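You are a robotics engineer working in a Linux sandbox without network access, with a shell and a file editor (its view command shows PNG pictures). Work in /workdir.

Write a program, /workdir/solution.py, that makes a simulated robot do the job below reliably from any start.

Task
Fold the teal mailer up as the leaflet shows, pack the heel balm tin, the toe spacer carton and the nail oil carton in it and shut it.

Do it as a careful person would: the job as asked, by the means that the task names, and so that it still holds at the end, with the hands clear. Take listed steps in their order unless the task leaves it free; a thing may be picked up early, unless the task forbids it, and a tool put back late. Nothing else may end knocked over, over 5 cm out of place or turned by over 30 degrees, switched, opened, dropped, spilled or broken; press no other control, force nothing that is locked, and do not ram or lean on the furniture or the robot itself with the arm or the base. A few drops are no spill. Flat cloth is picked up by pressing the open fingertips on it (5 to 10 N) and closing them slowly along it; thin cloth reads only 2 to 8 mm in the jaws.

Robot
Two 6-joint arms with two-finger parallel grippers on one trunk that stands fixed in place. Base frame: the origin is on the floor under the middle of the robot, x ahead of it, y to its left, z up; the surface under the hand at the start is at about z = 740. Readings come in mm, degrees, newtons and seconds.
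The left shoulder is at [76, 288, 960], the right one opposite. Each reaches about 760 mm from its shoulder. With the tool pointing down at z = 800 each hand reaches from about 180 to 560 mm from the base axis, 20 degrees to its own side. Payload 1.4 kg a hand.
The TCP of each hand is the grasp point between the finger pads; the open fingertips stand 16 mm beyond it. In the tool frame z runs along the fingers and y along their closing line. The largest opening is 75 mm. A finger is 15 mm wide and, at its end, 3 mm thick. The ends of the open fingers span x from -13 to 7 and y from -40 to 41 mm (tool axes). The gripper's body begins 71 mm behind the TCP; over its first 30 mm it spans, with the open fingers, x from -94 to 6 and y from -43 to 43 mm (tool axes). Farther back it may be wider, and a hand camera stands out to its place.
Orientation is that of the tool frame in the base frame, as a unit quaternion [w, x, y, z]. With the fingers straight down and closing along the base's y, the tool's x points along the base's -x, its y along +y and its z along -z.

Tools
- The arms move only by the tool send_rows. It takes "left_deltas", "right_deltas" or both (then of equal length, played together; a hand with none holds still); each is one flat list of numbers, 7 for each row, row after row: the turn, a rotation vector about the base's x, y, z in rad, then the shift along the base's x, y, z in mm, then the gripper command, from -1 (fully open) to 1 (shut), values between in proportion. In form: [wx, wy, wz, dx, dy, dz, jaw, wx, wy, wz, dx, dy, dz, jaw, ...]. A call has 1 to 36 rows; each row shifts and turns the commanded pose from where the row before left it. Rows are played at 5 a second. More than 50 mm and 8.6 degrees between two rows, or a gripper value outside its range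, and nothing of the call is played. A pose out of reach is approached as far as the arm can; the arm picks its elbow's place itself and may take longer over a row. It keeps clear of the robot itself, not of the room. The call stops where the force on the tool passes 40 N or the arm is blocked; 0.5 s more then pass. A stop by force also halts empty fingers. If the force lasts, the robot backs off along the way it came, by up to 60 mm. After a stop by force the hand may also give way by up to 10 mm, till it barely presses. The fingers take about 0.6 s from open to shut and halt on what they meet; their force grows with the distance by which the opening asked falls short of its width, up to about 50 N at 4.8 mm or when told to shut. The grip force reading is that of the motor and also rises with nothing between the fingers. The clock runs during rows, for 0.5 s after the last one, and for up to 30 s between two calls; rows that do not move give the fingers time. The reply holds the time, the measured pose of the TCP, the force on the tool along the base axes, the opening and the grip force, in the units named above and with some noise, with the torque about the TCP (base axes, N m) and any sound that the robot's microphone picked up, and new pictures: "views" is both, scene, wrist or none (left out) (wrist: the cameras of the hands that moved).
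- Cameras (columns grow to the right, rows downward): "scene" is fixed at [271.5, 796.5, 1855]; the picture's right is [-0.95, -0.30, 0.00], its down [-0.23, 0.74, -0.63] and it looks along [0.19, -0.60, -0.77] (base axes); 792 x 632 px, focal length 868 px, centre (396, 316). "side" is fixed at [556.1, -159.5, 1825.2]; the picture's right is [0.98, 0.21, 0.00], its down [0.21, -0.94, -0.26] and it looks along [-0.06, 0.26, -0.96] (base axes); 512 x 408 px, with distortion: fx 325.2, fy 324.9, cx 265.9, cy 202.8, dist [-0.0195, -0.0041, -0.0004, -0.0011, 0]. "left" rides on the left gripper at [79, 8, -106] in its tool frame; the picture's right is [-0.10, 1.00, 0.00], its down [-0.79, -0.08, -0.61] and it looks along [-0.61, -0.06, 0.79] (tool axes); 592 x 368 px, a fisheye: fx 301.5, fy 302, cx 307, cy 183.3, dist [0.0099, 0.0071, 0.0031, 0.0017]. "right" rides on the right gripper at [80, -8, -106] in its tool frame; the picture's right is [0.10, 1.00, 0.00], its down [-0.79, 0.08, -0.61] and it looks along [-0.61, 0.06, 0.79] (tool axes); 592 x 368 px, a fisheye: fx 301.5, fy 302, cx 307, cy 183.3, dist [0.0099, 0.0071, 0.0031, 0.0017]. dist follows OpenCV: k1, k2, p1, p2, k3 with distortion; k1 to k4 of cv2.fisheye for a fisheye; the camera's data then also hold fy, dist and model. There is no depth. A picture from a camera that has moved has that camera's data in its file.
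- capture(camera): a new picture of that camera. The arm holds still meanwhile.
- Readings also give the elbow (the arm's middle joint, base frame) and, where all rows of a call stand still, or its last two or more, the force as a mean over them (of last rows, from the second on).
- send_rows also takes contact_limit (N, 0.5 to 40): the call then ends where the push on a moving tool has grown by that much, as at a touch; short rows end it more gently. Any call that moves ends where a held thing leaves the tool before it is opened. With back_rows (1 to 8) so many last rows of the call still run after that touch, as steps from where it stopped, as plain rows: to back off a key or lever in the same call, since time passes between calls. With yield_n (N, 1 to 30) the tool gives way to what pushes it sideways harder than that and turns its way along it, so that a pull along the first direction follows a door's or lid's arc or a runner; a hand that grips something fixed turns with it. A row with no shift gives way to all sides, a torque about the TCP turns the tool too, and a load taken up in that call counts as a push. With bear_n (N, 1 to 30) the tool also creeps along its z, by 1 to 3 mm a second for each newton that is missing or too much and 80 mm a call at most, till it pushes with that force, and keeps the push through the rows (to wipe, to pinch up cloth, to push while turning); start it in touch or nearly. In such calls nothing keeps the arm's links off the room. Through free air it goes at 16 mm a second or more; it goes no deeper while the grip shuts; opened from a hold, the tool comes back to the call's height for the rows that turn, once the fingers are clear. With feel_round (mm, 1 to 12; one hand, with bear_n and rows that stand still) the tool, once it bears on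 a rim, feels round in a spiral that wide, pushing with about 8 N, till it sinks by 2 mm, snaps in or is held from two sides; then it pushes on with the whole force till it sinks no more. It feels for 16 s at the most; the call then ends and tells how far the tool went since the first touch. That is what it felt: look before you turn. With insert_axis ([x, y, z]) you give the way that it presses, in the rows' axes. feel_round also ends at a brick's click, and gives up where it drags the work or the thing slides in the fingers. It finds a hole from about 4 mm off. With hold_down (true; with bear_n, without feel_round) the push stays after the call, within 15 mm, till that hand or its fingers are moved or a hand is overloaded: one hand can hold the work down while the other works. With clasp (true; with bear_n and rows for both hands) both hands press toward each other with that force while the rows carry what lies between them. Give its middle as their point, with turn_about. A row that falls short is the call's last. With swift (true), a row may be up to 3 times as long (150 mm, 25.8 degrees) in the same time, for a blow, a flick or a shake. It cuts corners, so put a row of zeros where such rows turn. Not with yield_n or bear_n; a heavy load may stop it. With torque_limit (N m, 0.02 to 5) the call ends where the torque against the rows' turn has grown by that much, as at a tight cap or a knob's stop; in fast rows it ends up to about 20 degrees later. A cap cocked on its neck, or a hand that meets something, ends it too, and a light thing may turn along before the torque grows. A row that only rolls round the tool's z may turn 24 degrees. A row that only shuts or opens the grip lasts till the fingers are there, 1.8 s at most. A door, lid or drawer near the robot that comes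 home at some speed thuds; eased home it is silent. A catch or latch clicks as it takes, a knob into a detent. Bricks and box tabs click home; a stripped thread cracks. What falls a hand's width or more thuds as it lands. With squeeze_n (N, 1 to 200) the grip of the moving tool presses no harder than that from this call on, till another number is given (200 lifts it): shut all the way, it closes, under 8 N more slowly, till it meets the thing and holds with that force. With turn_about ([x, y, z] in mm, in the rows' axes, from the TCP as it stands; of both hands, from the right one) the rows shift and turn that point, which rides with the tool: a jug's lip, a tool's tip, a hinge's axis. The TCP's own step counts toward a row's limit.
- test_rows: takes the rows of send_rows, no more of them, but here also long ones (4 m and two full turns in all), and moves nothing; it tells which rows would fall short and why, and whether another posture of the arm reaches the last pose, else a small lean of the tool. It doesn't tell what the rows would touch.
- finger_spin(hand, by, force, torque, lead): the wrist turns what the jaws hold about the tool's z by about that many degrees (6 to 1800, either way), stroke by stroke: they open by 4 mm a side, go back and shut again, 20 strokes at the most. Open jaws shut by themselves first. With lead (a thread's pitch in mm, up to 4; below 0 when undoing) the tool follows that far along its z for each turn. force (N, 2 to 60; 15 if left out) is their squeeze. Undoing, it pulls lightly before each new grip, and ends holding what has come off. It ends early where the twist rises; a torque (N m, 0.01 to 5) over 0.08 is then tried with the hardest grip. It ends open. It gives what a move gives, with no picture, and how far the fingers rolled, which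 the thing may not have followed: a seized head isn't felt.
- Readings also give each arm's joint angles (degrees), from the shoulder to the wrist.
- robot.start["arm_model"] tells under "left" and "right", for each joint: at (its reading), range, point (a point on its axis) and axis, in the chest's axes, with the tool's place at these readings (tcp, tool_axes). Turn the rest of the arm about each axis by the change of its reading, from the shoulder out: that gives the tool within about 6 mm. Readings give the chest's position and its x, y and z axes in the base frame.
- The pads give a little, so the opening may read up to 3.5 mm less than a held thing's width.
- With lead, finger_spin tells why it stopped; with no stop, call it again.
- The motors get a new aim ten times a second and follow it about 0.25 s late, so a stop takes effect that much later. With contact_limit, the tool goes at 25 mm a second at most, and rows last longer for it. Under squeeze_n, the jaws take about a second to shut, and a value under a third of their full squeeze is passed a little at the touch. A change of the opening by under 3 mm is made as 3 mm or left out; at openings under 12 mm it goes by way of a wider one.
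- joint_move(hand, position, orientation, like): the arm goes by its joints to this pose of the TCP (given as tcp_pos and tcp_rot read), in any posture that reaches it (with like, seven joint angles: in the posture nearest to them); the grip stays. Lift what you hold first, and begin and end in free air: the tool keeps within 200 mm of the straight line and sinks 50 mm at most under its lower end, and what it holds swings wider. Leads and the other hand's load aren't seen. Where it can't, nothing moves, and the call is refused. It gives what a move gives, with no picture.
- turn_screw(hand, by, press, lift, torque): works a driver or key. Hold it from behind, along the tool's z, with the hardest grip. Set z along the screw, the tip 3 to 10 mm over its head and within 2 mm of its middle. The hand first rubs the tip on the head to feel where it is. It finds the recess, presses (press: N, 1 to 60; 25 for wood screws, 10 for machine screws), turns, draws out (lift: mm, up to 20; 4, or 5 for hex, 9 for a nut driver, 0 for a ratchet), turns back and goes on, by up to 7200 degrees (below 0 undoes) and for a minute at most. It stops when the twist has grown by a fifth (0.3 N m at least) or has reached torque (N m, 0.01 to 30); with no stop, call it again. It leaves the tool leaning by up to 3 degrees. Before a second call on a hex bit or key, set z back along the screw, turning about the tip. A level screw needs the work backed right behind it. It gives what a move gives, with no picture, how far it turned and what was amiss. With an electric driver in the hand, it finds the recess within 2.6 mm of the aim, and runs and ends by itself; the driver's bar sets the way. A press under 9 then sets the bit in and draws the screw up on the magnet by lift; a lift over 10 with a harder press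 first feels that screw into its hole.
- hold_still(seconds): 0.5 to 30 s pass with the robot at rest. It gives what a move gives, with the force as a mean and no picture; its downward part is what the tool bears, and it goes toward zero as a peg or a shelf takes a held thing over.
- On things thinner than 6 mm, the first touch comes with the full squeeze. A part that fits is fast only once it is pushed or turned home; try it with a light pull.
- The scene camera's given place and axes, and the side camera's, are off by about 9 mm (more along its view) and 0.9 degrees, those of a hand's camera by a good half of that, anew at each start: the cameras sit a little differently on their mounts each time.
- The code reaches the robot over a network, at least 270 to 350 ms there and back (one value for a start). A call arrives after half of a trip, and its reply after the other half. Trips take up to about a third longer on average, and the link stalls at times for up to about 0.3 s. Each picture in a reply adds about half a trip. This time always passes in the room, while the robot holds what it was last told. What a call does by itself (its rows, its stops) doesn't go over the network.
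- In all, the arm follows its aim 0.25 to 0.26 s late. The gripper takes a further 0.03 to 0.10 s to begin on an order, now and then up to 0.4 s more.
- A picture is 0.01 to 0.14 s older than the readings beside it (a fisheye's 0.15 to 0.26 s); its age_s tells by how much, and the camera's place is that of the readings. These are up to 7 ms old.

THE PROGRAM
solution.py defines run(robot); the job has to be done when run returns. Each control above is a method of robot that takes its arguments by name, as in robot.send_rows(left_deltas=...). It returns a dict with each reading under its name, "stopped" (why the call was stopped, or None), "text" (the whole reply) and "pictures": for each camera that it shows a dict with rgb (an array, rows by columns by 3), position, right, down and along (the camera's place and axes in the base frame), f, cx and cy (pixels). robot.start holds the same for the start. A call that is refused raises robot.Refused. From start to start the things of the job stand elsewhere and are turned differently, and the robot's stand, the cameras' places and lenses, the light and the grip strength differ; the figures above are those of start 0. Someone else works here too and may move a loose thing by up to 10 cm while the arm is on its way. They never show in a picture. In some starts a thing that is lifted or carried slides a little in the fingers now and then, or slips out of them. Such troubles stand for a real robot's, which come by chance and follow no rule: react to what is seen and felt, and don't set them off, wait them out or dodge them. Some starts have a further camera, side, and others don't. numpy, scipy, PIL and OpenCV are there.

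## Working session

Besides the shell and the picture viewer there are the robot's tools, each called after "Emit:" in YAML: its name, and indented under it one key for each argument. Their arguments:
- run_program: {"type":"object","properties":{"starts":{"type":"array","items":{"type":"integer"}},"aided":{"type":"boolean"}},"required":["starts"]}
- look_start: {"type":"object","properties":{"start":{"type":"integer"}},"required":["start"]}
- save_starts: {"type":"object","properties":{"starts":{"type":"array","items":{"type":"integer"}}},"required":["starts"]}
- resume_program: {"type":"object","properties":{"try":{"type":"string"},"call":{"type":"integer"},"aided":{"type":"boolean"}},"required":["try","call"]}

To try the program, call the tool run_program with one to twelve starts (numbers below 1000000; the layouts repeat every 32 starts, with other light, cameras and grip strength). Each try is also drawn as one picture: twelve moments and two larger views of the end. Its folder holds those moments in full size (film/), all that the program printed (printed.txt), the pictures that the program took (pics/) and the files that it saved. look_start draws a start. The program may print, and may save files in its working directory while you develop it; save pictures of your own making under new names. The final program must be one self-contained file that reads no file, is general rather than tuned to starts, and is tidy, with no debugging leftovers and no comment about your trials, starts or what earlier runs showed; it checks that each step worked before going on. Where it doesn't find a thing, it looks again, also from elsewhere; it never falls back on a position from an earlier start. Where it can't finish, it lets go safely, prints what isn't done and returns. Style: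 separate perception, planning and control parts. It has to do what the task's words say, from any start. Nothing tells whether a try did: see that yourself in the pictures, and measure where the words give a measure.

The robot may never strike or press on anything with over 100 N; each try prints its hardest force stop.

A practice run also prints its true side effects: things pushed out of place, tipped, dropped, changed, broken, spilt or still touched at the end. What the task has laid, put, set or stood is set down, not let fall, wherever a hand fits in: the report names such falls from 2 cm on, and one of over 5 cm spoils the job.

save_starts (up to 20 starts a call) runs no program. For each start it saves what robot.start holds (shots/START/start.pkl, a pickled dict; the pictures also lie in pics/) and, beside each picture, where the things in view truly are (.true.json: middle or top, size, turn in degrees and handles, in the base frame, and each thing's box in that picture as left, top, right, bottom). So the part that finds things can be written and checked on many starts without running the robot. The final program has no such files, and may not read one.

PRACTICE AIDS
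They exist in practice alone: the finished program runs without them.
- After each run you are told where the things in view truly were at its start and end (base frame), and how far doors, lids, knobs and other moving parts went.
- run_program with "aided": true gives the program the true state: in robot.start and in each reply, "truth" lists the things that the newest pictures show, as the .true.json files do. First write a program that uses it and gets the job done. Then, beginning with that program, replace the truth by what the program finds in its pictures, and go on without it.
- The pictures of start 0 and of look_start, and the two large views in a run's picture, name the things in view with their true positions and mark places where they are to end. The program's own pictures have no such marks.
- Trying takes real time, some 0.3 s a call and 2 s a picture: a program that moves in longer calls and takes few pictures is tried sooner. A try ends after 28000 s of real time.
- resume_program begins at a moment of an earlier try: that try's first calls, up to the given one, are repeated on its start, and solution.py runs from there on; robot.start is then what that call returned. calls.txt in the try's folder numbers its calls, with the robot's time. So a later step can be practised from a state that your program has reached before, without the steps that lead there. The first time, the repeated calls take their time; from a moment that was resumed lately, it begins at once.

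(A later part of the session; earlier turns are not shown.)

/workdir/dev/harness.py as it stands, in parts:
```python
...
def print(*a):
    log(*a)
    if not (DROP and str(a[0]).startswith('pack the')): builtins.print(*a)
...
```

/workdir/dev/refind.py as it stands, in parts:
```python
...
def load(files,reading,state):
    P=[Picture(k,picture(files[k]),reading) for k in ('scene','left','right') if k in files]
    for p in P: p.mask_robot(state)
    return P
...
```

View /workdir/runs/083_start177/film.png

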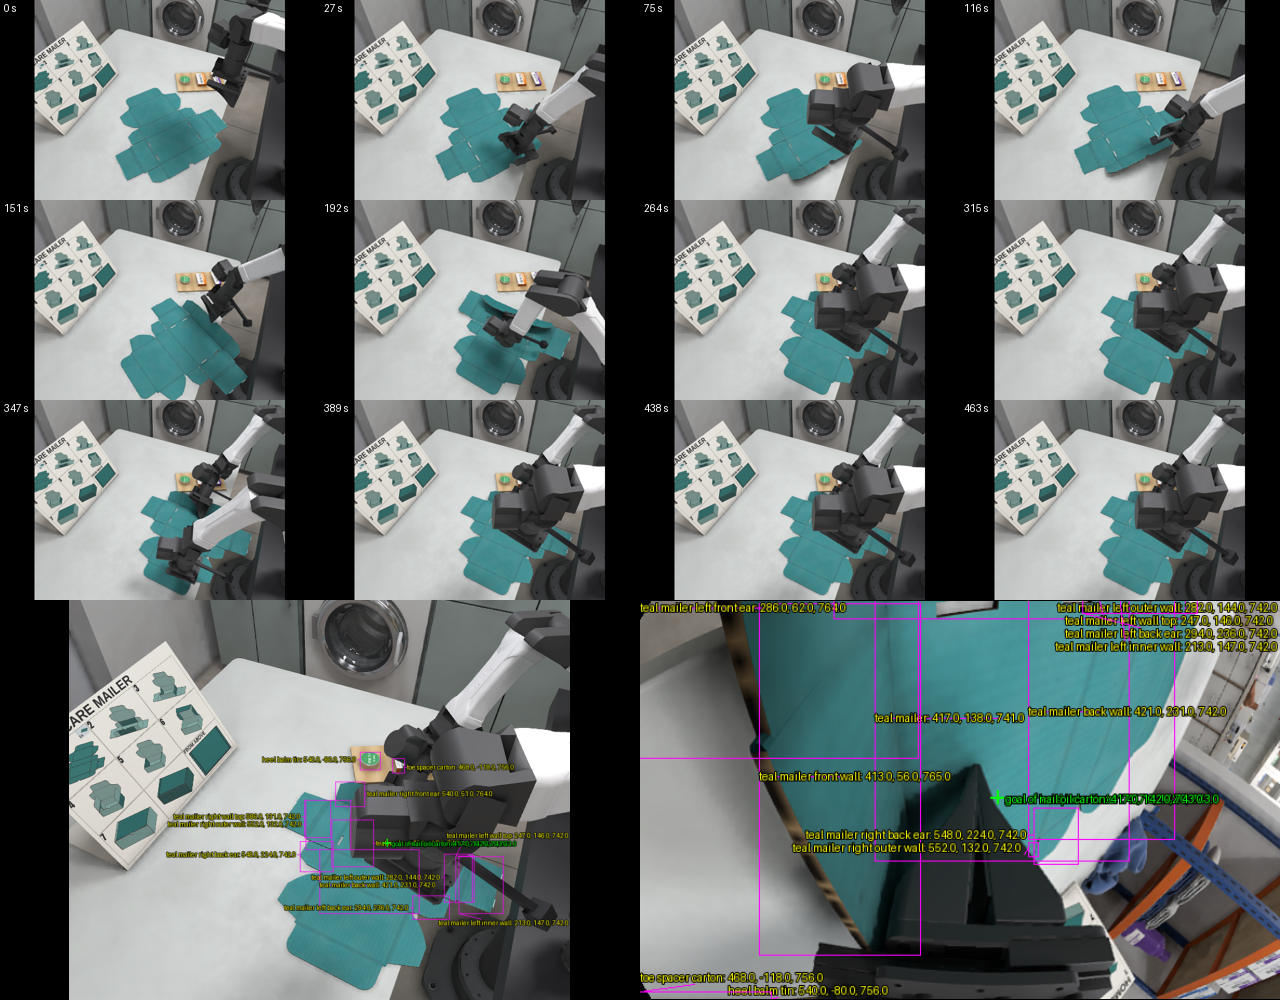

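```bash
cd /workdir && python3 - <<'E'
import pickle,numpy as np
np.set_printoptions(precision=1,suppress=True,linewidth=200)
log=pickle.load(open('runs/083_start177/log.pkl','rb'))
for e in log[31:40]:
    if e[1]!='send_rows': continue
    r=e[3]
    rows=np.array(e[2]['left_deltas']).reshape(-1,7)
    print(e[0],len(rows),'sum',rows[:,3:6].sum(0),r['time_s'],r['left_tcp_pos'],r['left_force'],r['left_joint angles'],r['left_width'],r['stopped'])
    if e[0]==35:
        print(np.c_[np.degrees(rows[:,:3]),np.cumsum(rows[:,3:6],0),rows[:,6]])
        print(r['text'])
E
grep -n "def carry" -A60 src/55_moves.py | head -150; grep -n "^def \|^class " src/55_moves.py
```

```text
32 19 sum [   3.4  -90.7 -227.9] 88.2 [333.7, 269.3, 805.5] [0.3, 1.4, -0.2] [13.3, 1.4, 0.0, 151.1, 11.5, 87.1, -109.6] 63.0 None
35 15 sum [  2.1  -5.1 -47.8] 93.1 [377.1, 253.0, 783.9] [1.5, -0.9, 4.2] [14.7, 13.3, 0.0, 149.4, -5.7, 87.7, -108.8] 2.2 stopped in row 12 (left hand): the force on the tool passed its limit at 40 N (the readings are from after the stop); the commanded pose is now the measured one
[[ -0.3   2.   -0.4  -4.7  -1.5 -11.5  -0.7]
 [  0.    0.    0.6  -3.5  -2.  -20.6  -0.7]
 [  0.1  -0.    0.2  -2.   -2.7 -29.6  -0.7]
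 [  0.1  -0.    0.   -0.4  -3.4 -38.6  -0.7]
 [  0.1  -0.1   0.    1.6  -4.3 -47.5  -0.7]
 [ -0.   -0.2   0.    9.1  -7.6 -45.5  -0.7]
 [  0.    0.   -0.   12.2  -9.9 -45.5  -0.7]
 [  0.    0.   -0.   15.4 -12.2 -45.6  -0.7]
 [ -0.2  -0.6  -0.2  11.6  -7.6 -44.7  -0.5]
 [ -0.3  -0.4  -0.1   9.9  -6.5 -43.6  -0.3]
 [ -0.2   0.   -0.1   6.8  -5.1 -44.6  -0.1]
 [ -0.2   1.    0.    2.1  -5.1 -47.8   1. ]
 [  0.    0.    0.    2.1  -5.1 -47.8   1. ]
 [  0.    0.    0.    2.1  -5.1 -47.8   1. ]
 [  0.    0.    0.    2.1  -5.1 -47.8   1. ]]
time_s: 93.1
left_tcp_pos: [377.1, 253.0, 783.9]
left_tcp_rot: [0.15, 0.865, 0.46, 0.132]
left_force: [1.5, -0.9, 4.2]
left_moment: [-0.15, -0.22, -0.08]
left_width: 2.2
left_grasp_force: 56.8
left_joint angles: [14.7, 13.3, 0.0, 149.4, -5.7, 87.7, -108.8]
left_elbow: [137.8, 279.1, 1216.9]
right_tcp_pos: [320.5, -378.0, 1026.9]
right_tcp_rot: [0.117, -0.054, 0.981, 0.147]
right_force: [-0.8, -0.1, -0.4]
right_moment: [0.02, 0.04, 0.02]
right_width: 75.0
right_grasp_force: 0.0
right_joint angles: [-25.0, 4.6, 0.0, 89.4, 81.9, 68.8, -30.5]
right_elbow: [96.9, -316.9, 1222.9]
left joints allow a turn about the tool's z of: [0.0, -240.0]
chest position: [0.0, -0.0, 960.0]
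chest axes: [[1.0, 0.0, 0.0001], [0.0, 1.0, 0.0001], [-0.0001, -0.0001, 1.0]]
stops so far: 1, the hardest at 40 N
stopped in row 12 (left hand): the force on the tool passed its limit at 40 N (the readings are from after the stop); the commanded pose is now the measured one
36 4 sum [-0.  0. -0.] 95.2 [352.8, 259.0, 770.3] [-1.1, -0.7, 2.2] [14.7, 13.9, 0.0, 150.1, -1.3, 87.7, -108.6] 26.2 None
37 5 sum [-16.    2.4  71.7] 97.2 [326.0, 266.2, 833.8] [0.0, -1.3, -1.5] [14.7, -6.2, 0.0, 149.3, 21.1, 87.6, -108.3] 26.2 None
38 19 sum [-29.8 104.8 173.8] 101.9 [297.3, 367.5, 1008.0] [-0.9, -1.0, -0.5] [-33.5, 3.3, 0.0, 99.1, 82.3, 54.3, -38.8] 26.2 None
39 3 sum [0. 0. 0.] 103.5 [297.3, 367.5, 1008.0] [-0.5, -1.5, -2.3] [-33.5, 3.3, 0.0, 99.1, 82.3, 54.3, -38.8] 26.2 None
205:def carry(m, hand, **how):
206-    hold(m, hand, **how)
207-    release(m, hand)
208-
209-
210-@tunable(lean=(-30, 4, 30), along=(-50, 45, 50), tilt=(20, 20, 45))
211-def set_front_wall(m, hand, camera, lean, along, tilt, angle):
212-    """Folds the front wall so far over that it springs back to upright."""
213-    fork = Fork('front', camera, lean, along)
214-    radius, _ = take_hold(m, hand, fork, tilt, 34.)
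215-    m.move(hand, *swing_to(m, fork, radius, angle, force=-5 * Z), still=2)
216-    let_go(m, hand, fork, radius, tilt, rest_after(angle))
217-
218-
219-def lift_off(m, hand, distance=40.):
220-    at, R = m.here(hand)
221-    m.move(hand, Way(force=NO_FORCE), Way(at + 10 * Z, step=10.), Way(at + 10 * Z - distance * R[:, 2]))
222-
223-
224-@tunable(back=(0, 50, 60), up=(0, 20, 70))
225-def back_away(m, hand, back, up):
226-    at, R = m.here(hand)
227-    m.move(hand, Way(at + up * Z - back * R[:, 2], step=15.))
228-
229-
230-def fingertip_on(m, name, u, v, folds, R, force, **more):
231-    """The waypoint at which the shut fingertips have pushed a panel to these angles."""
232-    spot, normal = m.box.folded(folds).on_panel(name, u, v)
233-    return Way(spot - CARD / 2 * normal, R, tip_corner(R, normal), force=force * normal, folds=folds, **more)
234-
235-
236-@tunable(u=(-25, -21, -14), v=(10, 27, 50), lean_u=(-42, -38, -30), lean_v=(-10, 12, 25), camera=(70, 80, 100))
237-def pin_for_lid(m, u, v, lean_u, lean_v, camera):
238-    """The right hand pins the base, leaning away from the lid, which will come to lie against it."""
239-    touch = dict.fromkeys(('front', 'lid', 'tuck', 'left wing', 'right wing'), WITH_PALM)
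240-    press_down(m, 'right', vec(u, v, CARD), posture(-14., lean_v, camera), 0., 22.)
241-    m.move('right', Way(R=posture(lean_u, lean_v, camera), touch=touch,
242-                        folds={'front': min(m.box['front'], 100. + lean_u)}))
243-    m.grips['right'] = lift_off, 140.
244-    m.imagine({'back': 142., 'lid': -30.})
245-
246-
247-@tunable(lean=(-25, 0, 45), azimuth=(180, 185, 200))
248-def lift_lid(m, lean, azimuth, gently, push=8., angle=55.):
249-    """The outer finger's pad bears on the far edge of a wing and takes it up by friction.
250-
251-    It pushes gently until the back wall's crease has given way, lest the lid buckle at its own crease first.
252-    """
253-    fork = Fork('back', -1, lean, 0.)
254-    fork.azimuth = azimuth
255-    inward, edge, wide, tilt = heading(azimuth), vec(230., 110., 0.), 45., 8.
256-    m.reach('left', Way(edge - 14 * inward + 30 * Z, fork.axes(tilt), fork.outer(wide), wide,
257-                        touch={'left wing': ANYHOW}))
258-    m.look('left')
259-
260-    def lifted(wall, push, lift):
261-        folds = {'back': wall, 'lid': min(.7 * wall, 4. * lift)}
262-        spot, normal = m.box.folded(folds).on_panel('left wing', *edge[:2])
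263-        toward = unit(vec(HALF_DEPTH, 65., 0.) - spot)
264-        return Way(spot + miss, fork.axes(tilt - .5 * (wall + folds['lid'])), force=push * toward + lift * normal,
265-                   folds=folds, step=12.)
9:def rest_after(angle):
14:def posture(lean_u, lean_v, camera):
19:def leaning(azimuth, lean, tilt):
24:def tip_corner(R, direction):
30:class Fork:
62:def press_down(m, hand, spot, R, opening, force):
70:def drag_blank(m, hand, route, u, v, lean, camera):
84:def land_on(m, hand, spot, force):
98:def pry_up(m, hand, camera, lean, along, tilt, level):
124:def take_hold(m, hand, fork, tilt, deepest):
158:def clamped(fork, radius, angle, **more):
164:def swing_to(m, fork, radius, angle, **more):
170:def let_go(m, hand, fork, radius, tilt, rest):
182:def hold(m, hand, camera, lean, along, tilt, route=()):
192:def slide(m, hand, route):
197:def release(m, hand):
205:def carry(m, hand, **how):
211:def set_front_wall(m, hand, camera, lean, along, tilt, angle):
219:def lift_off(m, hand, distance=40.):
225:def back_away(m, hand, back, up):
230:def fingertip_on(m, name, u, v, folds, R, force, **more):
237:def pin_for_lid(m, u, v, lean_u, lean_v, camera):
248:def lift_lid(m, lean, azimuth, gently, push=8., angle=55.):
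278:def set_back_wall(m, first_lean, last_lean, first_along, last_along, last_tilt, angle):
317:def sweep_limits(first, last):
324:def sweep(m, side, name, spots, moment, angle, postures, giving=0., brace=0.):
353:def fold_front_ear(m, side, angle, **postures):
359:def fold_back_ear(m, side, angle, **postures):
364:def tip_up(m, hand, side, angle):
371:def side_panels(side):
375:def note_locked(box, side):
379:def on_side_wall(m, side, lean, along, wall, roll, radius, tilt, opening, force):
389:def raise_side_wall(m, side, lean, along):
409:def roll_side_wall(m, side, lean, along, first_lean):
451:def open_and_leave(m, hand, opening=40., back=62., up=0.):
458:def stand_back_wall(m, side, lean_u, lean_v, camera, push):
```

```bash
cd /workdir && for f in runs/0[5-8]*_start*/trace.txt; do awk -v f=$f '/^# /{step=$0} /TEXT.*passed its limit|TEXT.*blocked/{print f, substr(step,1,40), substr($0,1,110)}' $f; done | cut -c1-220; echo; for f in runs/083*_start*/trace.txt runs/07[1-9]*/trace.txt; do awk -v f=$f '/TEXT.*left the tool/{flag=2} /travel/{if(flag>0){print f, $0; flag--}}' $f; done | cut -c1-130 | head -50; ls -d runs/0[5-8]*_start* | wc -l
```

```text
runs/052_start3/trace.txt # lock the left side wall @248 t=599 rea    TEXT 261 ['stops so far: 1, the hardest at 41 N', 'stopped in row 12 (left hand): the force on the tool pas
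runs/052_start8/trace.txt # lock the left side wall @268 t=632 rea    TEXT 279 ['heard: click, click', 'stops so far: 1, the hardest at 48 N', 'stopped in row 8 (left hand): the
runs/053_start1/trace.txt # fold up the back wall @86 t=206 real=4    TEXT 99 ['the right forearm leant on something, up to 13 N', 'stops so far: 1', 'stopped in row 5 (right ha
runs/053_start2/trace.txt # fold up the back wall @71 t=169 real=3    TEXT 80 ['the right forearm leant on something, up to 15 N', 'stops so far: 1', 'stopped in row 5 (right ha
runs/053_start4/trace.txt # fold up the back wall @60 t=141 real=2    TEXT 70 ['the right forearm leant on something, up to 14 N', 'stops so far: 1', 'stopped in row 5 (right ha
runs/053_start4/trace.txt # fold up the back wall @112 t=252 real=    TEXT 126 ['the right forearm leant on something, up to 14 N', 'stops so far: 2', 'stopped in row 5 (right h
runs/053_start7/trace.txt # fold up the back wall @87 t=202 real=4    TEXT 100 ['the right forearm leant on something, up to 16 N', 'stops so far: 1', 'stopped in row 5 (right h
runs/053_start9/trace.txt # fold up the back wall @90 t=203 real=4    TEXT 103 ['the right forearm leant on something, up to 14 N', 'stops so far: 1', 'stopped in row 5 (right h
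runs/055_start1/trace.txt # fold up the back wall @63 t=145 real=5    TEXT 100 ['the right forearm leant on something, up to 16 N', 'stops so far: 1', 'stopped in row 5 (right h
runs/062_start24/trace.txt # fold up the front wall @8 t=9 real=33    TEXT 13 ['stops so far: 1, the hardest at 40 N', 'stopped in row 3 (left hand): the force on the tool passe
runs/071_start68/trace.txt # fold up the front wall @31 t=77 real=1    TEXT 35 ['stopped in row 14 (left hand): the force on the tool passed its limit at 40 N (the readings are f
runs/071_start68/trace.txt # lock the right side wall @269 t=643 re    TEXT 285 ['stopped in row 12 (right hand): the force on the tool passed its limit at 43 N (the readings are
runs/071_start68/trace.txt # lock the right side wall @327 t=784 re    TEXT 341 ['stopped in row 13 (right hand): the force on the tool passed its limit at 40 N (the readings are
runs/077_start134/trace.txt # pack the nail oil carton @329 t=744 re    TEXT 333 ['stopped in row 9 (right hand): the force on the tool passed its limit at 91 N (the readings are 
runs/083_start166/trace.txt # fold up the front wall @35 t=91 real=1    TEXT 53 ['stopped in row 24 (left hand): the force on the tool passed its limit at 40 N (the readings are f
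runs/083_start177/trace.txt # fold up the front wall @31 t=75 real=1    TEXT 35 ['stopped in row 12 (left hand): the force on the tool passed its limit at 40 N (the readings are f

runs/083_start166/trace.txt       ~281 travel r at [-87 -465 271] short [3 -0 1] w 30.3
runs/083_start166/trace.txt       ~296 travel l at [-51 227 271] short [7 6 -6] w 30.4
runs/083_start170/trace.txt       ~188 travel l at [-46 290 271] short [2 -2 1] w 23.5
runs/083_start170/trace.txt       ~189 travel l at [-8 262 47] short [3 0 2] w 0.0
runs/083_start180/trace.txt       ~254 travel l at [-53 294 271] short [-1 -2 0] w 30.0
runs/083_start180/trace.txt       ~257 travel r at [-94 -428 271] short [6 1 -2] w 29.7
runs/083_start181/trace.txt       ~242 travel r at [-93 -467 271] short [3 0 -0] w 30.4
runs/083_start181/trace.txt       ~256 travel l at [-50 230 271] short [-1 -1 4] w 29.8
runs/071_start64/trace.txt       ~208 travel l at [-63 294 271] short [3 -1 -3] w 24.5
runs/071_start64/trace.txt       ~209 travel l at [-8 262 47] short [3 0 -0] w 0.0
runs/071_start65/trace.txt       ~197 travel l at [-50 268 271] short [3 -0 1] w 23.8
runs/071_start65/trace.txt       ~198 travel l at [-8 262 47] short [2 -1 2] w 0.0
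runs/071_start67/trace.txt       ~252 travel l at [-71 247 271] short [1 3 3] w 30.4
runs/071_start67/trace.txt       ~255 travel r at [-78 -475 271] short [0 -0 0] w 29.6
runs/077_start130/trace.txt       ~262 travel l at [-50 285 271] short [-1 -3 2] w 29.5
runs/077_start130/trace.txt       ~265 travel r at [-94 -436 271] short [-0 2 2] w 29.5
runs/077_start130/trace.txt       ~276 travel r at [-99 -442 271] short [1 -1 1] w 46.9
runs/077_start130/trace.txt       ~280 travel r at [98 -249 125] short [-1 -2 -0] w 74.8
runs/077_start131/trace.txt       ~437 travel l at [-80 258 271] short [2 -1 -2] w 0.0
runs/077_start131/trace.txt       ~438 travel r at [-122 -463 271] short [6 1 -1] w 45.3
runs/077_start132/trace.txt       ~266 travel l at [-56 270 271] short [-3 -1 5] w 30.6
runs/077_start132/trace.txt       ~269 travel r at [-93 -451 271] short [3 3 1] w 29.9
runs/077_start135/trace.txt       ~222 travel l at [-55 271 271] short [4 1 -2] w 24.0
runs/077_start135/trace.txt       ~223 travel l at [-8 262 47] short [4 0 2] w 0.0
runs/077_start136/trace.txt       ~225 travel l at [-55 244 271] short [4 1 -1] w 24.4
runs/077_start136/trace.txt       ~226 travel l at [-8 262 47] short [3 -1 3] w 0.0
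runs/077_start136/trace.txt       ~415 travel l at [-44 256 271] short [1 -3 -4] w 0.0
runs/077_start136/trace.txt       ~416 travel r at [-105 -464 271] short [0 3 1] w 44.7
runs/077_start138/trace.txt       ~280 travel l at [-40 284 271] short [-1 -0 5] w 30.0
runs/077_start138/trace.txt       ~283 travel r at [-101 -436 271] short [1 0 0] w 29.6
runs/077_start139/trace.txt       ~224 travel l at [-57 271 271] short [1 -1 1] w 29.9
runs/077_start139/trace.txt       ~227 travel r at [-84 -451 271] short [0 0 4] w 29.5
124
```

```bash
cd /workdir && sed -n 28,207p src/55_moves.py
```

```text
class Fork:
    """The two fingers astride a panel's free edge, closing across its crease.

    The outer finger is the one beyond the edge.  `camera` (1 or -1) is the side
    of the hand's camera and `lean` the hand's lean along the crease, toward it.
    """

    def __init__(self, name, camera, lean, along):
        panel = PANELS[INDEX[name]]
        self.name, self.azimuth, self.camera, self.lean = name, panel.inward, camera, lean
        self.inward = heading(panel.inward)
        self.crease = panel.crease + along * panel.axis + CARD / 2 * Z
        self.length = ((panel.crease - panel.corners) @ self.inward).max()

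    def axes(self, tilt):
        """The hand leans outward, over the free edge, by tilt."""
        return (rz(self.azimuth) @ ry(-tilt) @ rx(-self.camera * self.lean)
                @ rz(180. + 90. * self.camera) @ DOWN)

    def outer(self, opening):
        return vec(.5 + 6.5 * np.tanh(self.lean / 5.), -self.camera * opening / 2, 16.)

    def inner(self, opening):
        return self.outer(-opening)

    def ray(self, angle):
        return sin(angle) * Z - cos(angle) * self.inward

    def on_panel(self, angle, radius):
        return self.crease + radius * self.ray(angle)


def press_down(m, hand, spot, R, opening, force):
    """Pins something flat to the table with the fingertips."""
    m.reach(hand, Way(spot + 35 * Z, R, tip_corner(R, -Z), opening))
    m.look(hand)
    m.move(hand, Way(spot + 6 * Z, R, step=12.), Way(spot, step=3.), Way(force=-force * Z))


@tunable(u=(-30, 30, 150), v=(-60, 0, 60), lean=(-25, 0, 25), camera=(0, 180, 360))
def drag_blank(m, hand, route, u, v, lean, camera):
    """Slides the flat blank under the open fingertips."""
    press_down(m, hand, vec(u, v, CARD), leaning(camera, lean, 0.), OPEN, 13.)
    spot, R = m.here(hand)
    ways, last = [], m.box.place
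    for place in route:
        forth = unit((place - last) * (X + Y)) @ rz(place[2])
        ways.append(Way(spot, R, force=4.5 * forth - 13 * Z, place=place, step=12.))
        last = place
    m.move(hand, *ways, still=2)
    m.push_home(hand, forth, 10.)
    m.move(hand, Way(force=NO_FORCE), Way(spot + 35 * Z))


def land_on(m, hand, spot, force):
    """Sets the tool point down and presses; does so anew, aiming off, until it has met the spot's u."""
    aim = spot
    for again in (True, True, True, False):
        m.move(hand, Way(aim + 20 * Z), Way(aim + 6 * Z, step=7.), Way(aim, step=2.),
               Way(force=-force * Z, rows=2), still=1)
        miss = (spot - m.measured(hand)) @ X
        if abs(miss) < 2. or not again:
            return
        m.move(hand, Way(force=NO_FORCE), Way(aim + 25 * Z))
        aim = aim + .9 * miss * X


@tunable(lean=(-35, 3, 35), along=(-75, -50, 75), tilt=(37, 48, 48))
def pry_up(m, hand, camera, lean, along, tilt, level):
    """Lifts the flat front wall: one finger pins the crease, the other pinches the edge and rises.

    A small first lift leaves the edge off the table, so that the second pinch gets a better hold.
    """
    name, span = 'front', 62.
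    fork = Fork(name, camera, lean, along)
    foot = fork.on_panel(0., 3.) + CARD / 2 * Z
    above = Way(foot + 35 * Z, fork.axes(level), fork.inner(OPEN), OPEN, touch={name: ANYHOW})
    m.reach(hand, above)
    m.look(hand)
    for lift in (16., tilt):
        m.move(hand, above)
        land_on(m, hand, foot, 22.)
        m.move(hand, Way(force=2 * fork.inward - 22 * Z, shut=True), Way(point=fork.inner(span), opening=span, rows=3),
               still=3, squeeze=10.)
        m.check_grip(hand, span - 10., span + 10.)
        foot = foot + .8 * (span - m.width(hand, span)) * fork.inward
        m.move(hand, Way(R=fork.axes(-4.), turn=1., force=4 * fork.inward - 25 * Z, folds={name: 7.}))
        m.move(hand, Way(rows=2), Way(R=fork.axes(-lift), turn=1.8, folds={name: lift}), squeeze=15.)
        rest, at = rest_after(lift + 2.), m.here(hand)[0]
        m.move(hand, Way(R=fork.axes(-rest), turn=4., force=-12 * Z, folds={name: rest}),
               Way(point=fork.inner(OPEN), opening=OPEN, shut=False, force=-3 * Z, rows=3),
               Way(at + 5 * Z, force=NO_FORCE), Way(at + 35 * Z))


def take_hold(m, hand, fork, tilt, deepest):
    """Clamps a raised panel; gives the grip's distance from the crease and the angle that the panel had."""
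    name = fork.name

    def layout():
        angle = m.box[name]
        slant = min(tilt, 90. - angle)
        return angle, slant, min(deepest, fork.length * sin(angle) / cos(slant))

    def outer_at(angle):
        return fork.on_panel(angle, fork.length) - depth * fork.ray(90. - slant) - CARD / 2 * fork.inward

    def spanned(angle):
        return CARD + min(depth * np.tan(np.radians(90. - slant - angle)), fork.length * cos(angle))

    start, slant, depth = layout()
    wide = min(spanned(start) + 26., OPEN)
    m.reach(hand, Way(outer_at(start) - 12 * fork.inward + (depth + 15.) * fork.ray(90. - slant),
                      fork.axes(slant), fork.outer(wide), wide, touch=dict.fromkeys(m.box.in_line(name), ANYHOW)))
    m.look(hand)
    start, slant, depth = layout()
    wide = min(spanned(start) + 26., OPEN)
    beside = outer_at(start) - 12 * fork.inward
    narrow = spanned(start) + 3.
    m.move(hand, Way(beside + (depth + 10.) * fork.ray(90. - slant), fork.axes(slant), fork.outer(wide), wide),
           Way(beside, step=10.), Way(outer_at(start), step=6.),
           Way(point=fork.outer(narrow), opening=narrow, rows=3), Way(shut=True, force=-2 * Z),
           still=3, squeeze=HARDEST_GRIP)
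    m.move(hand, *(Way(outer_at(a), point=fork.outer(spanned(a)), opening=spanned(a), folds={name: a},
                       force=-4 * Z, step=8.) for a in np.linspace(start, 90. - slant, 4)), still=1)
    m.check_grip(hand, 0.3, 9.)
    return fork.length - depth, start


def clamped(fork, radius, angle, **more):
    """The waypoint at which the clamped panel stands at this angle."""
    return Way(fork.on_panel(angle, radius), fork.axes(90. - angle), fork.outer(0.),
               folds={fork.name: angle}, **more)


def swing_to(m, fork, radius, angle, **more):
    start = m.box[fork.name]
    count = int(abs(angle - start) / 15.) + 1
    return [clamped(fork, radius, a, **more) for a in np.linspace(start, angle, count + 1)[1:]]


def let_go(m, hand, fork, radius, tilt, rest):
    rest = m.box.locked.get(fork.name, rest)
    angle = max(rest, 90. - tilt)
    m.move(hand, *swing_to(m, fork, radius, angle, force=-2 * Z))
    wide = min(24. + fork.length * sin(angle - rest), OPEN)
    spot = fork.on_panel(angle, radius) + 10 * fork.ray(angle + 90.)
    m.move(hand, Way(spot + 8 * Z, point=fork.inner(wide), opening=wide, shut=False, force=NO_FORCE,
                     rows=4, folds={fork.name: rest}),
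           Way(spot + (fork.length - radius + 20.) * fork.ray(angle), step=15.))


@tunable(lean=(-45, 10, 45), along=(-70, 0, 70), tilt=(5, 13, 35))
def hold(m, hand, camera, lean, along, tilt, route=()):
    """Takes the mailer by its front wall, slides it along a route of places and keeps hold of it."""
    fork = Fork('front', camera, lean, along)
    radius, rest = take_hold(m, hand, fork, tilt, 46. if m.box['front'] < 60. else 36.)
    m.grips[hand] = let_go, fork, radius, tilt, max(rest, rest_after(86.))
    m.move(hand, *swing_to(m, fork, radius, max(86.5, rest), force=-4 * Z))
    slide(m, hand, route)


@tunable()
def slide(m, hand, route):
    at, R = m.here(hand)
    m.move(hand, *(Way(at, R, force=-3 * Z, place=place, step=18., turn=5.) for place in route), Way(force=-6 * Z))


def release(m, hand):
    """Ends whatever hold the hand has on the mailer."""
    if hand in m.grips:
        how, *arguments = m.grips.pop(hand)
        how(m, hand, *arguments)


@tunable(**hold.limits)
def carry(m, hand, **how):
    hold(m, hand, **how)
    release(m, hand)
```

```bash
cd /workdir && sed -n 30,62p runs/071_start68/trace.txt | cut -c1-170; python3 - <<'E'
import pickle,numpy as np,glob
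np.set_printoptions(precision=1,suppress=True,linewidth=200)
for run,n in (('071_start68',35),('083_start166',53),('062_start24',13),('077_start134',333),('071_start68',285),('071_start68',341)):
    log=pickle.load(open(f'runs/{run}/log.pkl','rb'))
    print(run)
    for e in log:
        if e[1]!='send_rows' or not n-3<=e[0]<=n+1: continue
        r=e[3]
        for h in ('left','right'):
            if h+'_deltas' in e[2]:
                rows=np.array(e[2][h+'_deltas']).reshape(-1,7)
                print('  ',e[0],h,len(rows),'sum',rows[:,3:6].sum(0),r['time_s'],r[h+'_tcp_pos'],r[h+'_force'],r[h+'_joint angles'],r[h+'_width'],(r['stopped'] or '')[:20])
E
```

```text
      ~28 travel l at [-143 122 271] short [-2 -1 -1] w 74.8
   [31] look lr 0.98 moved[14 -1 1] [463 193 -14] err [-14 13 1] fr=18(+1) 
# fold up the front wall @31 t=77 real=154
 = carry Rik=8@0/30 lean=10 along=55 tilt=13 left camera=1 [415 120 89]
      ~32 travel l at [-138 55 37] short [5 1 1] w 62.8
   [34] look l 0.97 [463 193 -14] err [-14 14 1]  
   TEXT 35 ['stopped in row 14 (left hand): the force on the tool passed its limit at 40 N (the readings are from after the stop); the commanded pose is now the measured 
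      ~35 move l at [-43 53 44] short [0 0 0] w 2.5
fold up the front wall: the left arm was stopped: stopped in row 14 (left hand): the force on the tool passed its limit at 40 N (the readings are from after the stop); th
      ~36 move l at [-43 53 44] short [8 -0 4] w 25.8
      ~37 move l at [-64 61 109] short [10 -1 6] w 25.8
      ~39 travel l at [-154 123 271] short [8 2 8] w 25.8
   [42] look lr 0.98 moved[51 -10 -2] [514 182 -16] err [-14 15 1] fr=30(+0) 
# fold up the front wall @42 t=103 real=196
 = carry Rik=9@0/25 lean=10 along=0 tilt=13 left camera=1 [415 120 89]
      ~44 travel l at [-133 0 48] short [2 5 -2] w 63.7
   [46] look l 0.97 [514 182 -16] err [-14 15 1]  
      ~47 move l at [-110 0 1] short [-25 3 -13] w 2.3
      ~48 move l at [-70 0 31] short [4 2 8] w 2.1
      ~49 move l at [-63 0 32] short [5 2 9] w 2.1
      ~50 move l at [-63 0 32] short [-9 -8 9] w 2.1
      ~51 move l at [-68 0 31] short [-6 -8 9] w 2.1
      ~52 move l at [-70 0 85] short [2 -2 12] w 58.2
      ~54 travel l at [240 93 271] short [-4 -6 6] w 58.2
   [57] look lr 0.98 moved[-10 21 0] [419 127 88] err [-13 15 1]  
# fold up the front wall @57 t=140 real=272
 = set_front_wall Rik=9@0/25 lean=4 along=45 tilt=20 left camera=1 angle=150 
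      ~59 travel l at [-123 45 62] short [17 -3 5] w 43.2
   [61] look l 0.95 [419 127 88] err [-14 15 1] fr=48(-1) 
      ~62 move l at [-94 45 16] short [-1 1 7] w 3.0
      ~63 move l at [-73 45 29] short [0 1 15] w 2.8
      ~64 move l at [-36 45 16] short [1 2 1] w 2.8
      ~65 move l at [-67 45 30] short [1 -1 13] w 2.1
071_start68
   32 left 16 sum [  26.2  -90.9 -233.8] 88.5 [363.9, 267.6, 806.6] [0.2, -0.1, 1.6] [6.0, 7.8, 0.0, 141.6, 14.4, 75.2, -96.7] 62.8 
   35 left 15 sum [  7.8  -2.9 -32.3] 93.4 [425.5, 255.9, 811.8] [-0.4, 0.1, 0.7] [6.4, 13.4, 0.0, 140.2, -2.8, 74.2, -96.9] 2.5 stopped in row 14 (l
   36 left 4 sum [ 0. -0.  0.] 95.6 [418.4, 258.0, 807.3] [-2.5, -0.4, 1.1] [6.3, 13.5, 0.0, 140.3, -1.0, 74.5, -97.1] 25.8 
083_start166
   50 left 15 sum [-65.6  13.4 -76.1] 138.6 [377.5, 263.5, 755.0] [2.1, 3.3, 26.3] [-8.6, 29.6, 0.0, 130.9, 16.0, 75.7, 97.7] 74.5 
   51 left 7 sum [25.   6.3  3. ] 140.9 [380.3, 264.0, 755.7] [-6.9, 0.9, 26.5] [-8.7, 30.1, 0.0, 129.6, 17.2, 75.6, 96.9] 66.1 
   52 left 9 sum [17.6  4.8  1.1] 143.6 [383.6, 264.9, 759.8] [-6.6, 0.3, 25.7] [-9.1, 34.5, 0.0, 119.9, 30.9, 74.7, 96.5] 65.8 
   53 left 24 sum [ 57.8   2.4 -13.5] 149.6 [401.2, 263.5, 777.4] [3.2, -0.3, 0.4] [-9.4, 66.5, 0.0, 67.5, 89.3, 72.5, 91.7] 53.9 stopped in row 24 (l
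   54 left 4 sum [ 3.9  0.6 -3.5] 151.3 [402.6, 264.0, 778.8] [-1.3, -1.1, 2.4] [-9.4, 66.4, 0.0, 67.1, 89.5, 72.7, 92.1] 66.1 
062_start24
   12 left 13 sum [-46.9   8.3 -55.6] 21.7 [322.0, 205.9, 758.9] [2.5, 2.0, 21.1] [19.5, 18.8, 0.0, 140.3, 7.5, 77.7, -52.0] 74.6 
   13 left 6 sum [11.6 -0.1  2.1] 23.0 [322.8, 205.6, 760.7] [0.6, 0.5, 0.8] [19.3, 18.5, 0.0, 140.1, 8.0, 77.6, -51.9] 68.2 stopped in row 3 (le
   14 left 4 sum [-0.  0. -0.] 24.7 [323.7, 205.5, 761.0] [-1.2, 0.2, 2.0] [19.3, 18.5, 0.0, 140.0, 7.9, 77.7, -51.9] 75.0 
077_start134
   330 right 17 sum [ 228.1  316.1 -210.1] 755.8 [556.6, -58.9, 825.0] [-2.6, -0.5, 1.2] [20.4, 76.2, 0.0, 18.9, 81.5, 57.4, -102.6] 59.9 
   331 right 3 sum [0. 0. 0.] 757.3 [556.6, -58.9, 825.0] [-2.6, -0.9, 0.3] [20.4, 76.2, 0.0, 18.9, 81.5, 57.4, -102.6] 59.9 
   333 right 9 sum [ -5.6  -5.4 -74.6] 760.7 [556.3, -61.0, 769.9] [0.5, -0.3, 1.0] [19.7, 77.1, 0.0, 29.8, 71.0, 56.0, -103.2] 59.9 stopped in row 9 (ri
   334 right 4 sum [-0.  0. -0.] 762.4 [557.3, -60.5, 773.1] [-7.8, -2.5, 1.6] [19.8, 76.8, 0.0, 29.7, 71.2, 56.2, -103.2] 72.4 
071_start68
   282 right 14 sum [-68.9 -56.1 -90.5] 683.7 [413.3, -74.0, 762.2] [-9.2, -9.0, 35.0] [43.4, 35.4, 0.0, 125.4, -16.7, 126.6, 35.7] 0.0 
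   283 right 12 sum [70.9 65.4 94.3] 687.4 [413.4, -86.6, 772.2] [1.7, -6.8, -0.8] [43.0, 34.0, 0.0, 122.6, -8.2, 129.1, 35.4] 23.0 
   284 right 4 sum [-2.  -9.3 -3.8] 689.0 [410.8, -76.6, 774.2] [1.5, 0.2, -0.2] [43.4, 33.1, 0.0, 123.5, -9.9, 126.5, 34.8] 0.0 
   285 right 15 sum [-74.2 -60.4 -94.6] 692.2 [418.5, -74.8, 771.5] [0.4, -1.6, 3.1] [43.4, 34.5, 0.0, 124.9, -16.1, 128.4, 36.2] 0.2 stopped in row 12 (r
   286 right 5 sum [-41.9   3.5  55.7] 694.1 [368.9, -69.1, 816.5] [2.5, 1.1, -2.1] [49.3, 21.6, 0.0, 128.7, -1.3, 129.5, 41.3] 0.0 
071_start68
   338 right 12 sum [-53.2 -43.6 -87.7] 818.9 [421.9, -52.4, 760.7] [-8.9, -10.0, 30.6] [43.5, 37.6, 0.0, 119.0, -11.3, 123.0, 35.1] 0.0 
   339 right 10 sum [54.5 52.9 91.9] 821.9 [423.0, -64.3, 770.4] [0.5, -6.0, -2.1] [43.1, 36.2, 0.0, 117.8, -6.0, 125.7, 35.7] 22.8 
   340 right 4 sum [-1.3 -9.3 -4.2] 823.6 [420.6, -46.4, 776.4] [2.6, 1.1, 0.3] [44.0, 35.1, 0.0, 118.3, -8.1, 122.6, 35.5] 0.0 
   341 right 14 sum [ -69.1  -56.7 -103.2] 827.0 [431.8, -50.2, 770.8] [0.1, -0.9, 2.9] [43.5, 37.1, 0.0, 119.2, -14.0, 125.2, 35.8] 0.0 stopped in row 13 (r
   342 right 4 sum [-33.2   0.5  51.8] 828.8 [390.2, -52.0, 805.6] [2.2, 0.9, -2.3] [47.3, 26.7, 0.0, 123.3, -2.7, 125.7, 39.4] 0.0 
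```

```bash
cd /workdir && cat src/70_job.py
```

```text
# ======================================================================
# The job: which step is due, and whether it has worked
# ======================================================================

LOOKOUTS = [vec(swing, *arm, 90, 0) for arm in ((5, 90, 82), (25, 65, 70)) for swing in (10, 45, -20)]
UPRIGHT, SQUARE_WING, BENT_TUCK = 72., 79., 46.
REACH = 685.


def sweep_postures(*values):
    return dict(zip(fold_front_ear.limits, values))


class Job:
    def __init__(self, hands):
        self.m, self.box = hands, hands.box
        self.tin = Item('heel balm tin', 'green', (50, 50, 17), 10.)
        self.toe = Item('toe spacer carton', 'orange', (76, 42, 17), 8.)
        self.nail = Item('nail oil carton', 'purple', (84, 30, 18), 8.)
        self.items, self.board = (self.tin, self.toe, self.nail), Item('board', 'wood', (240, 130, 8))
        self.floorplan, self.stowed, self.count = None, {}, collections.Counter()
        self.for_packing, self.in_reserve = FOR_THE_LID, OUT_OF_THE_WAY

    def steps(self):
        """The leaflet's steps: name, the test whether it is done, and what brings it nearer."""
        def folded(name, angle):
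            return lambda: self.box[name] > angle

        yield 'find the things', lambda: self.floorplan is not None, self.survey
        yield 'fold up the front wall', folded('front', UPRIGHT), self.front_wall
        yield 'fold up the back wall', self.back_stands, self.back_wall
        for side in (1, -1):
            yield f'fold in the {FLANK[side]} ears', partial(self.ears_in, side), partial(self.side_wall, side)
        for side in (-1, 1):
            yield f'lock the {FLANK[side]} side wall', partial(self.locked, side), partial(self.side_wall, side)
        for item in self.items:
            yield f'pack the {item.name}', partial(self.packed, item), partial(self.pack, item)
        for side in (1, -1):
            yield f'bend the {FLANK[side]} wing', folded(FLANK[side] + ' wing', SQUARE_WING), partial(self.wing, side)
        yield 'bend the tuck', folded('tuck', BENT_TUCK), self.tuck
        yield 'shut the lid', self.is_shut, self.lid

    def work(self):
        """Goes through the steps in their order; gives the names of those that are not done."""
        steps = list(self.steps())
        for number, (name, done, advance) in enumerate(steps):
            for _ in range(16):
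                if done():
                    break
                try:
                    advance()
                    self.stand_back()
                except Trouble as trouble:
                    print(f'{name}: {trouble}')
                    self.recover()
            if not done():
                self.give_up()
                return [step[0] for step in steps[number:]]
        return []

    def give_up(self):
        """Lays back what the right hand carries, and takes both hands away."""
        load = self.m.load
        try:
            if load:
                set_down(self.m, load.item.bottom * Z, 70., load.flip, frame=load.item.place)
        except Trouble as trouble:
            print(f'laying back the {load.item.name}: {trouble}')
        self.recover()

    def stand_back(self):
        """Parks the free hands and looks at the mailer, if need be also from elsewhere."""
        free = [hand for hand in SIDE if hand not in self.m.grips]
        for q in [PARK] + LOOKOUTS[:1]:
            for hand in free:
                self.m.park(hand, q)
            if self.m.observe(*SIDE):
                for item, place in self.stowed.items():
                    item.place = self.box.absolute(place)
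                return
        raise Trouble('the mailer is not seen')

    def recover(self):
        """Takes both hands off the mailer and looks at it."""
        m = self.m
        for _ in range(3):
            try:
                m.relax()
                for hand in sorted(SIDE, key=lambda h: h in m.grips):
                    m.withdraw(hand)
                return self.stand_back()
            except Trouble as trouble:
                print(f'letting go: {trouble}')
                m.observe(*SIDE)

    def attempt(self, move, options, least):
        """Makes a move in the best way near one of the options, if that leaves enough room."""
        choice, room = tune(self.m, move, options)
        if room >= least:
            move(self.m, **choice)
        return room >= least

    def perform(self, move, *options, **fixed):
        if not self.attempt(move, [{**option, **fixed} for option in options or [{}]], -25.):
            raise Trouble('there is no room to ' + move.__name__.replace('_', ' '))

    def harder(self, name, first, step, last):
        """A value that grows each time the same fold has to be made again."""
        self.count[name] += 1
        return min(first + step * (self.count[name] - 1), last)

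    # Finding things

    def survey(self):
        m = self.m
        self.stand_back()
        for item in self.items:
            if not self.locate(item):
                raise Trouble(f'the {item.name} is not seen')
        middle = np.mean([item.place[:2] for item in self.items], 0)
        self.find_board([(*spot, item.place[2] + 90.)
                         for item in (self.toe, self.nail) for spot in (middle, item.place[:2])])
        near = table_edge(m.pictures, m.sight.mean, self.box.place[0] - 50.)
        self.floorplan = Floorplan(near, max(np.vstack(self.box.outlines())[:, 0].max() + 25., 700.))

    def find_board(self, seeds):
        self.board.place, _ = find_thing(self.m.pictures, self.m.sight.mean, self.board, seeds, 25.)
        self.m.blocks = [self.board, *self.items]

    def spot(self, item):
        """Searches the latest pictures for an item; tells whether they show it."""
        pictures, state = self.m.pictures, self.m.sight.mean
        seeds = [(*spot, 0.) for spot in strongest_spots(pictures, state, item.colour, item.top, 32, 3, FARTHEST)]
        place, agreement, roll = max(((*find_thing(pictures, state, item.rolled(roll), seeds, 20.), roll)
                                      for roll in range(0, 360, 90 if item.handled else 360)), key=lambda fit: fit[1])
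        if agreement >= .2:
            self.note(item, place, roll)
        return agreement >= .2

    def note(self, item, place, roll):
        item.place = place
        self.stowed.pop(item, None)
        if self.box.locked and self.box.holds(item):
            self.stowed[item] = self.box.relative(place)
        on_board = self.floorplan is None or self.board.gap(frame_of(place)[1]) == 0.
        item.lay(roll, CARD if item in self.stowed else self.board.top * on_board)

    def inspect(self, item):
        """Looks from close by at where an item is thought to lie; tells whether it is seen."""
        spot = self.box.absolute(.7 * Y * self.box.relative(item.place)) if self.box.holds(item) else item.place
        if not self.attempt(hover, [dict(spot=spot, swing=swing) for swing in (0, 50, -50)], -10.):
            return False
        self.m.observe('right')
        self.m.park('right')
        return self.spot(item)

    def locate(self, item, closely=False):
        """Looks for an item, if need be also from elsewhere; tells whether it is seen."""
        if self.spot(item) and not closely or closely and self.inspect(item):
            return True
        for q in LOOKOUTS:
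            self.m.park('right', q)
            self.m.observe('right')
            if self.spot(item) and (not closely or self.inspect(item)):
                return True
        return False

    # Moving and holding the mailer

    def bring(self, station, exactly=False):
        """Slides the mailer toward the best place for a station; tells whether it did."""
        fuss = .5 if exactly else (.5 if self.m.grips else 1.2) * (1. + .25 * self.count[station])
        goal = self.floorplan.better_place(self.m, station, fuss)
        if goal is None or (np.abs(goal - self.box.place) < fuss * vec(8., 8., 3.)).all():
            return False
        self.count[station] += 1
        route = self.floorplan.route(self.m, goal)
        for hand in list(self.m.grips):
            if not self.attempt(slide, [dict(hand=hand, route=route)], -8.):
                self.free(hand)
            return True
        for count, least in ((8, 4.), (6, 4.), (4, 4.), (3, -10.)):
            options = [dict(hand=hand, camera=camera, along=along, route=route[:count])
                       for along in (0, -55, 55) for camera in (1, -1) for hand in SIDE]
            if self.attempt(carry, options, least):
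                return True
        return False

    def free(self, *hands):
        for hand in hands:
            release(self.m, hand)
            self.m.park(hand)

    # The folds

    def front_wall(self):
        if self.box['front'] < 14.:
            level = (3.2, 4.2, 2.2)[(self.count['pry'] - self.count['drag']) % 3]
            options = [dict(hand=hand, camera=camera, along=along, level=level)
                       for hand in SIDE for camera in (1, -1) for along in (-50, 50)]
            self.count['pry'] += 1
            if not self.attempt(pry_up, options, -3. * self.count['drag']):
                self.drag()
        elif not self.bring(FOR_END_WALLS):
            self.perform(set_front_wall, hand='left', camera=1, angle=self.harder('front', 150., 5., 160.))

    def drag(self):
        _, y, yaw = self.box.place
        self.count['drag'] += 1
        goal = self.floorplan.better_place(self.m, Station((405, np.clip(y, 60, 260), yaw), (20, 80, .1)), -1.)
        self.perform(drag_blank, *(dict(hand=hand, camera=camera) for camera in (180, 90, 270) for hand in SIDE),
                     route=self.floorplan.route(self.m, goal))

    def back_stands(self):
        tries = self.count['back']
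        return self.box['back'] > max(86.5 - 2. * tries, UPRIGHT) and (self.box['lid'] < 10. or tries > 5)

    def back_wall(self):
        if 'right' not in self.m.grips:
            if self.bring(FOR_END_WALLS):
                return
            self.perform(pin_for_lid, lean_u=-30. if self.box['lid'] > 10. else -38.)
        if self.box['back'] + .6 * self.box['lid'] < 10.:
            return self.perform(lift_lid, gently=self.harder('lift', 5.5, 1., 10.))
        self.perform(set_back_wall, angle=self.harder('back', 157., 3., 163.))

    def open_ears(self, side):
        return [end for end in ('front', 'back') if self.box[f'{FLANK[side]} {end} ear'] < UPRIGHT]

    def ears_in(self, side):
        return not self.open_ears(side)

    def locked(self, side):
        return FLANK[side] + ' outer' in self.box.locked

    def side_wall(self, side):
        hand, holder = FLANK[side], FLANK[-side]
        rolled = self.box[hand + ' top'] + self.box[hand + ' inner']
        if self.m.clicks and self.box[hand + ' outer'] > 75. and rolled > 160.:
            self.m.clicks = 0
            return note_locked(self.box, side)
        self.free(hand)
        if (side < 0 or holder not in self.m.grips) and self.bring(FOR_SIDE_WALLS):
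            return
        if holder not in self.m.grips:
            self.perform(hold, hand=holder, camera=-side, lean=30., along=-side * 63., tilt=11.)
        raised = self.box[hand + ' outer'] > 25.
        if not raised and self.open_ears(side):
            for end in self.open_ears(side):
                self.perform({'front': fold_front_ear, 'back': fold_back_ear}[end], side=side,
                             angle=self.harder((end, side), 159., 5., 169.))
        elif self.box['back'] < (86. if raised else 80.) - self.count['stand']:
            self.perform(stand_back_wall, side=side, push=self.harder('stand', 3.5, 1., 6.))
        else:
            self.perform(roll_side_wall if raised else raise_side_wall, side=side)

    def packed(self, item):
        """Whether an item lies in the mailer, clear of where the tuck and the wings will go."""
        if item not in self.stowed:
            return False
        u, v, yaw = self.stowed[item]
        extent = item.half if item.round else np.abs(rz(yaw)[:2, :2]) @ item.half
        return (u - extent[0] > -55. and abs(v) + extent[1] < 86.) or self.count[item] > 1

    def slot(self, item):
        """Where along the mailer an item has most room."""
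        def room(v):
            spot = frame_of(self.box.absolute(v * Y))[1]
            return min((other.gap(spot) for other in self.stowed if other is not item), default=0.)

        return max(np.arange(53., -54., -1.), key=room)

    def pack(self, item):
        m = self.m
        if m.grips:
            return self.bring(self.for_packing) or self.free(*SIDE)
        if not m.load and not self.ready_to_take(item):
            return
        v, facings = self.slot(item), (-90, -135, 180) if item.round else (180,)
        self.count[item] += self.stowed.pop(item, None) is not None
        item.handled = True
        if m.load:
            self.perform(put_in, *(dict(facing=facing) for facing in facings), v=v)
        else:
            self.perform(pack, *(dict(flip=flip, facing=facing, lean=lean) for facing in facings
                                 for lean in ((20, 38) if item.round else (38,)) for flip in item.flips),
                         item=item, v=v)
        item.place = self.box.absolute(v * Y)
        item.lay(item.roll, CARD)
        m.blocks = [self.board, *self.items]
        self.stand_back()
        self.spot(item)

    def ready_to_take(self, item):
        """Finds an item and makes room for taking it; tells whether it is to be taken now."""
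        if not self.locate(item, item.handled):
            if not self.box.holds(item):
                raise Trouble(f'the {item.name} is not seen')
            print(f'the {item.name} left the hand over the mailer and is seen nowhere: it may not be packed')
            self.note(item, self.box.absolute(self.slot(item) * Y), 0)
        for other in self.items[self.items.index(item) + 1:]:
            self.spot(other)
        self.find_board([self.board.place])
        if self.packed(item) or self.bring(self.for_packing) or self.make_way(item):
            return False
        if np.linalg.norm((item.place - shoulder('right'))[:2]) > REACH and not self.count['board']:
            self.perform(draw_board, board=self.board)
            self.count['board'] += 1
            return False
        return True

    def make_way(self, item):
        """Slides the mailer to the other place for packing if it is in the way of taking an item."""
        room = room_to_take(self.m, item, self.box.place)
        if room >= 10. or room > room_to_take(self.m, item, self.in_reserve.ideal) - 2.:
            return False
        self.for_packing, self.in_reserve = self.in_reserve, self.for_packing
        return self.bring(self.for_packing, exactly=True)

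    def perform_on_lid(self, move, **choice):
        """Makes a move at the lid, or first slides the mailer to where there is room for it."""
        if self.bring(FOR_THE_LID):
            return
        if not self.attempt(move, [choice], 0.):
            if self.bring(FOR_THE_LID, exactly=True):
                return
            self.perform(move, choice)
        self.count[move, choice['side']] += 1

    def wing(self, side):
        postures = sweep_postures(*{1: (3, 33, 220, -53, -15, 249), -1: (-1, 46, 144, -53, 27, 257)}[side])
        self.perform_on_lid(fold_wing, **postures, side=side, camera=-side,
                            angle=min(169. + 3. * self.count[fold_wing, side], 175.))

    def tuck(self):
        self.perform_on_lid(fold_tuck, side=-1, camera=-1, angle=min(115. + 6. * self.count[fold_tuck, -1], 127.))

    def lid(self):
        if self.box['lid'] < 68.:
            self.perform_on_lid(lead_tuck_in, side=-1, camera=-1)
        else:
            self.perform(press_lid, dict(hand='right'), dict(hand='left'))
            self.count['press'] += 1

    def is_shut(self):
        return self.count['press'] > 0 and self.box['lid'] > 79. and self.box['tuck'] > 75.
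```

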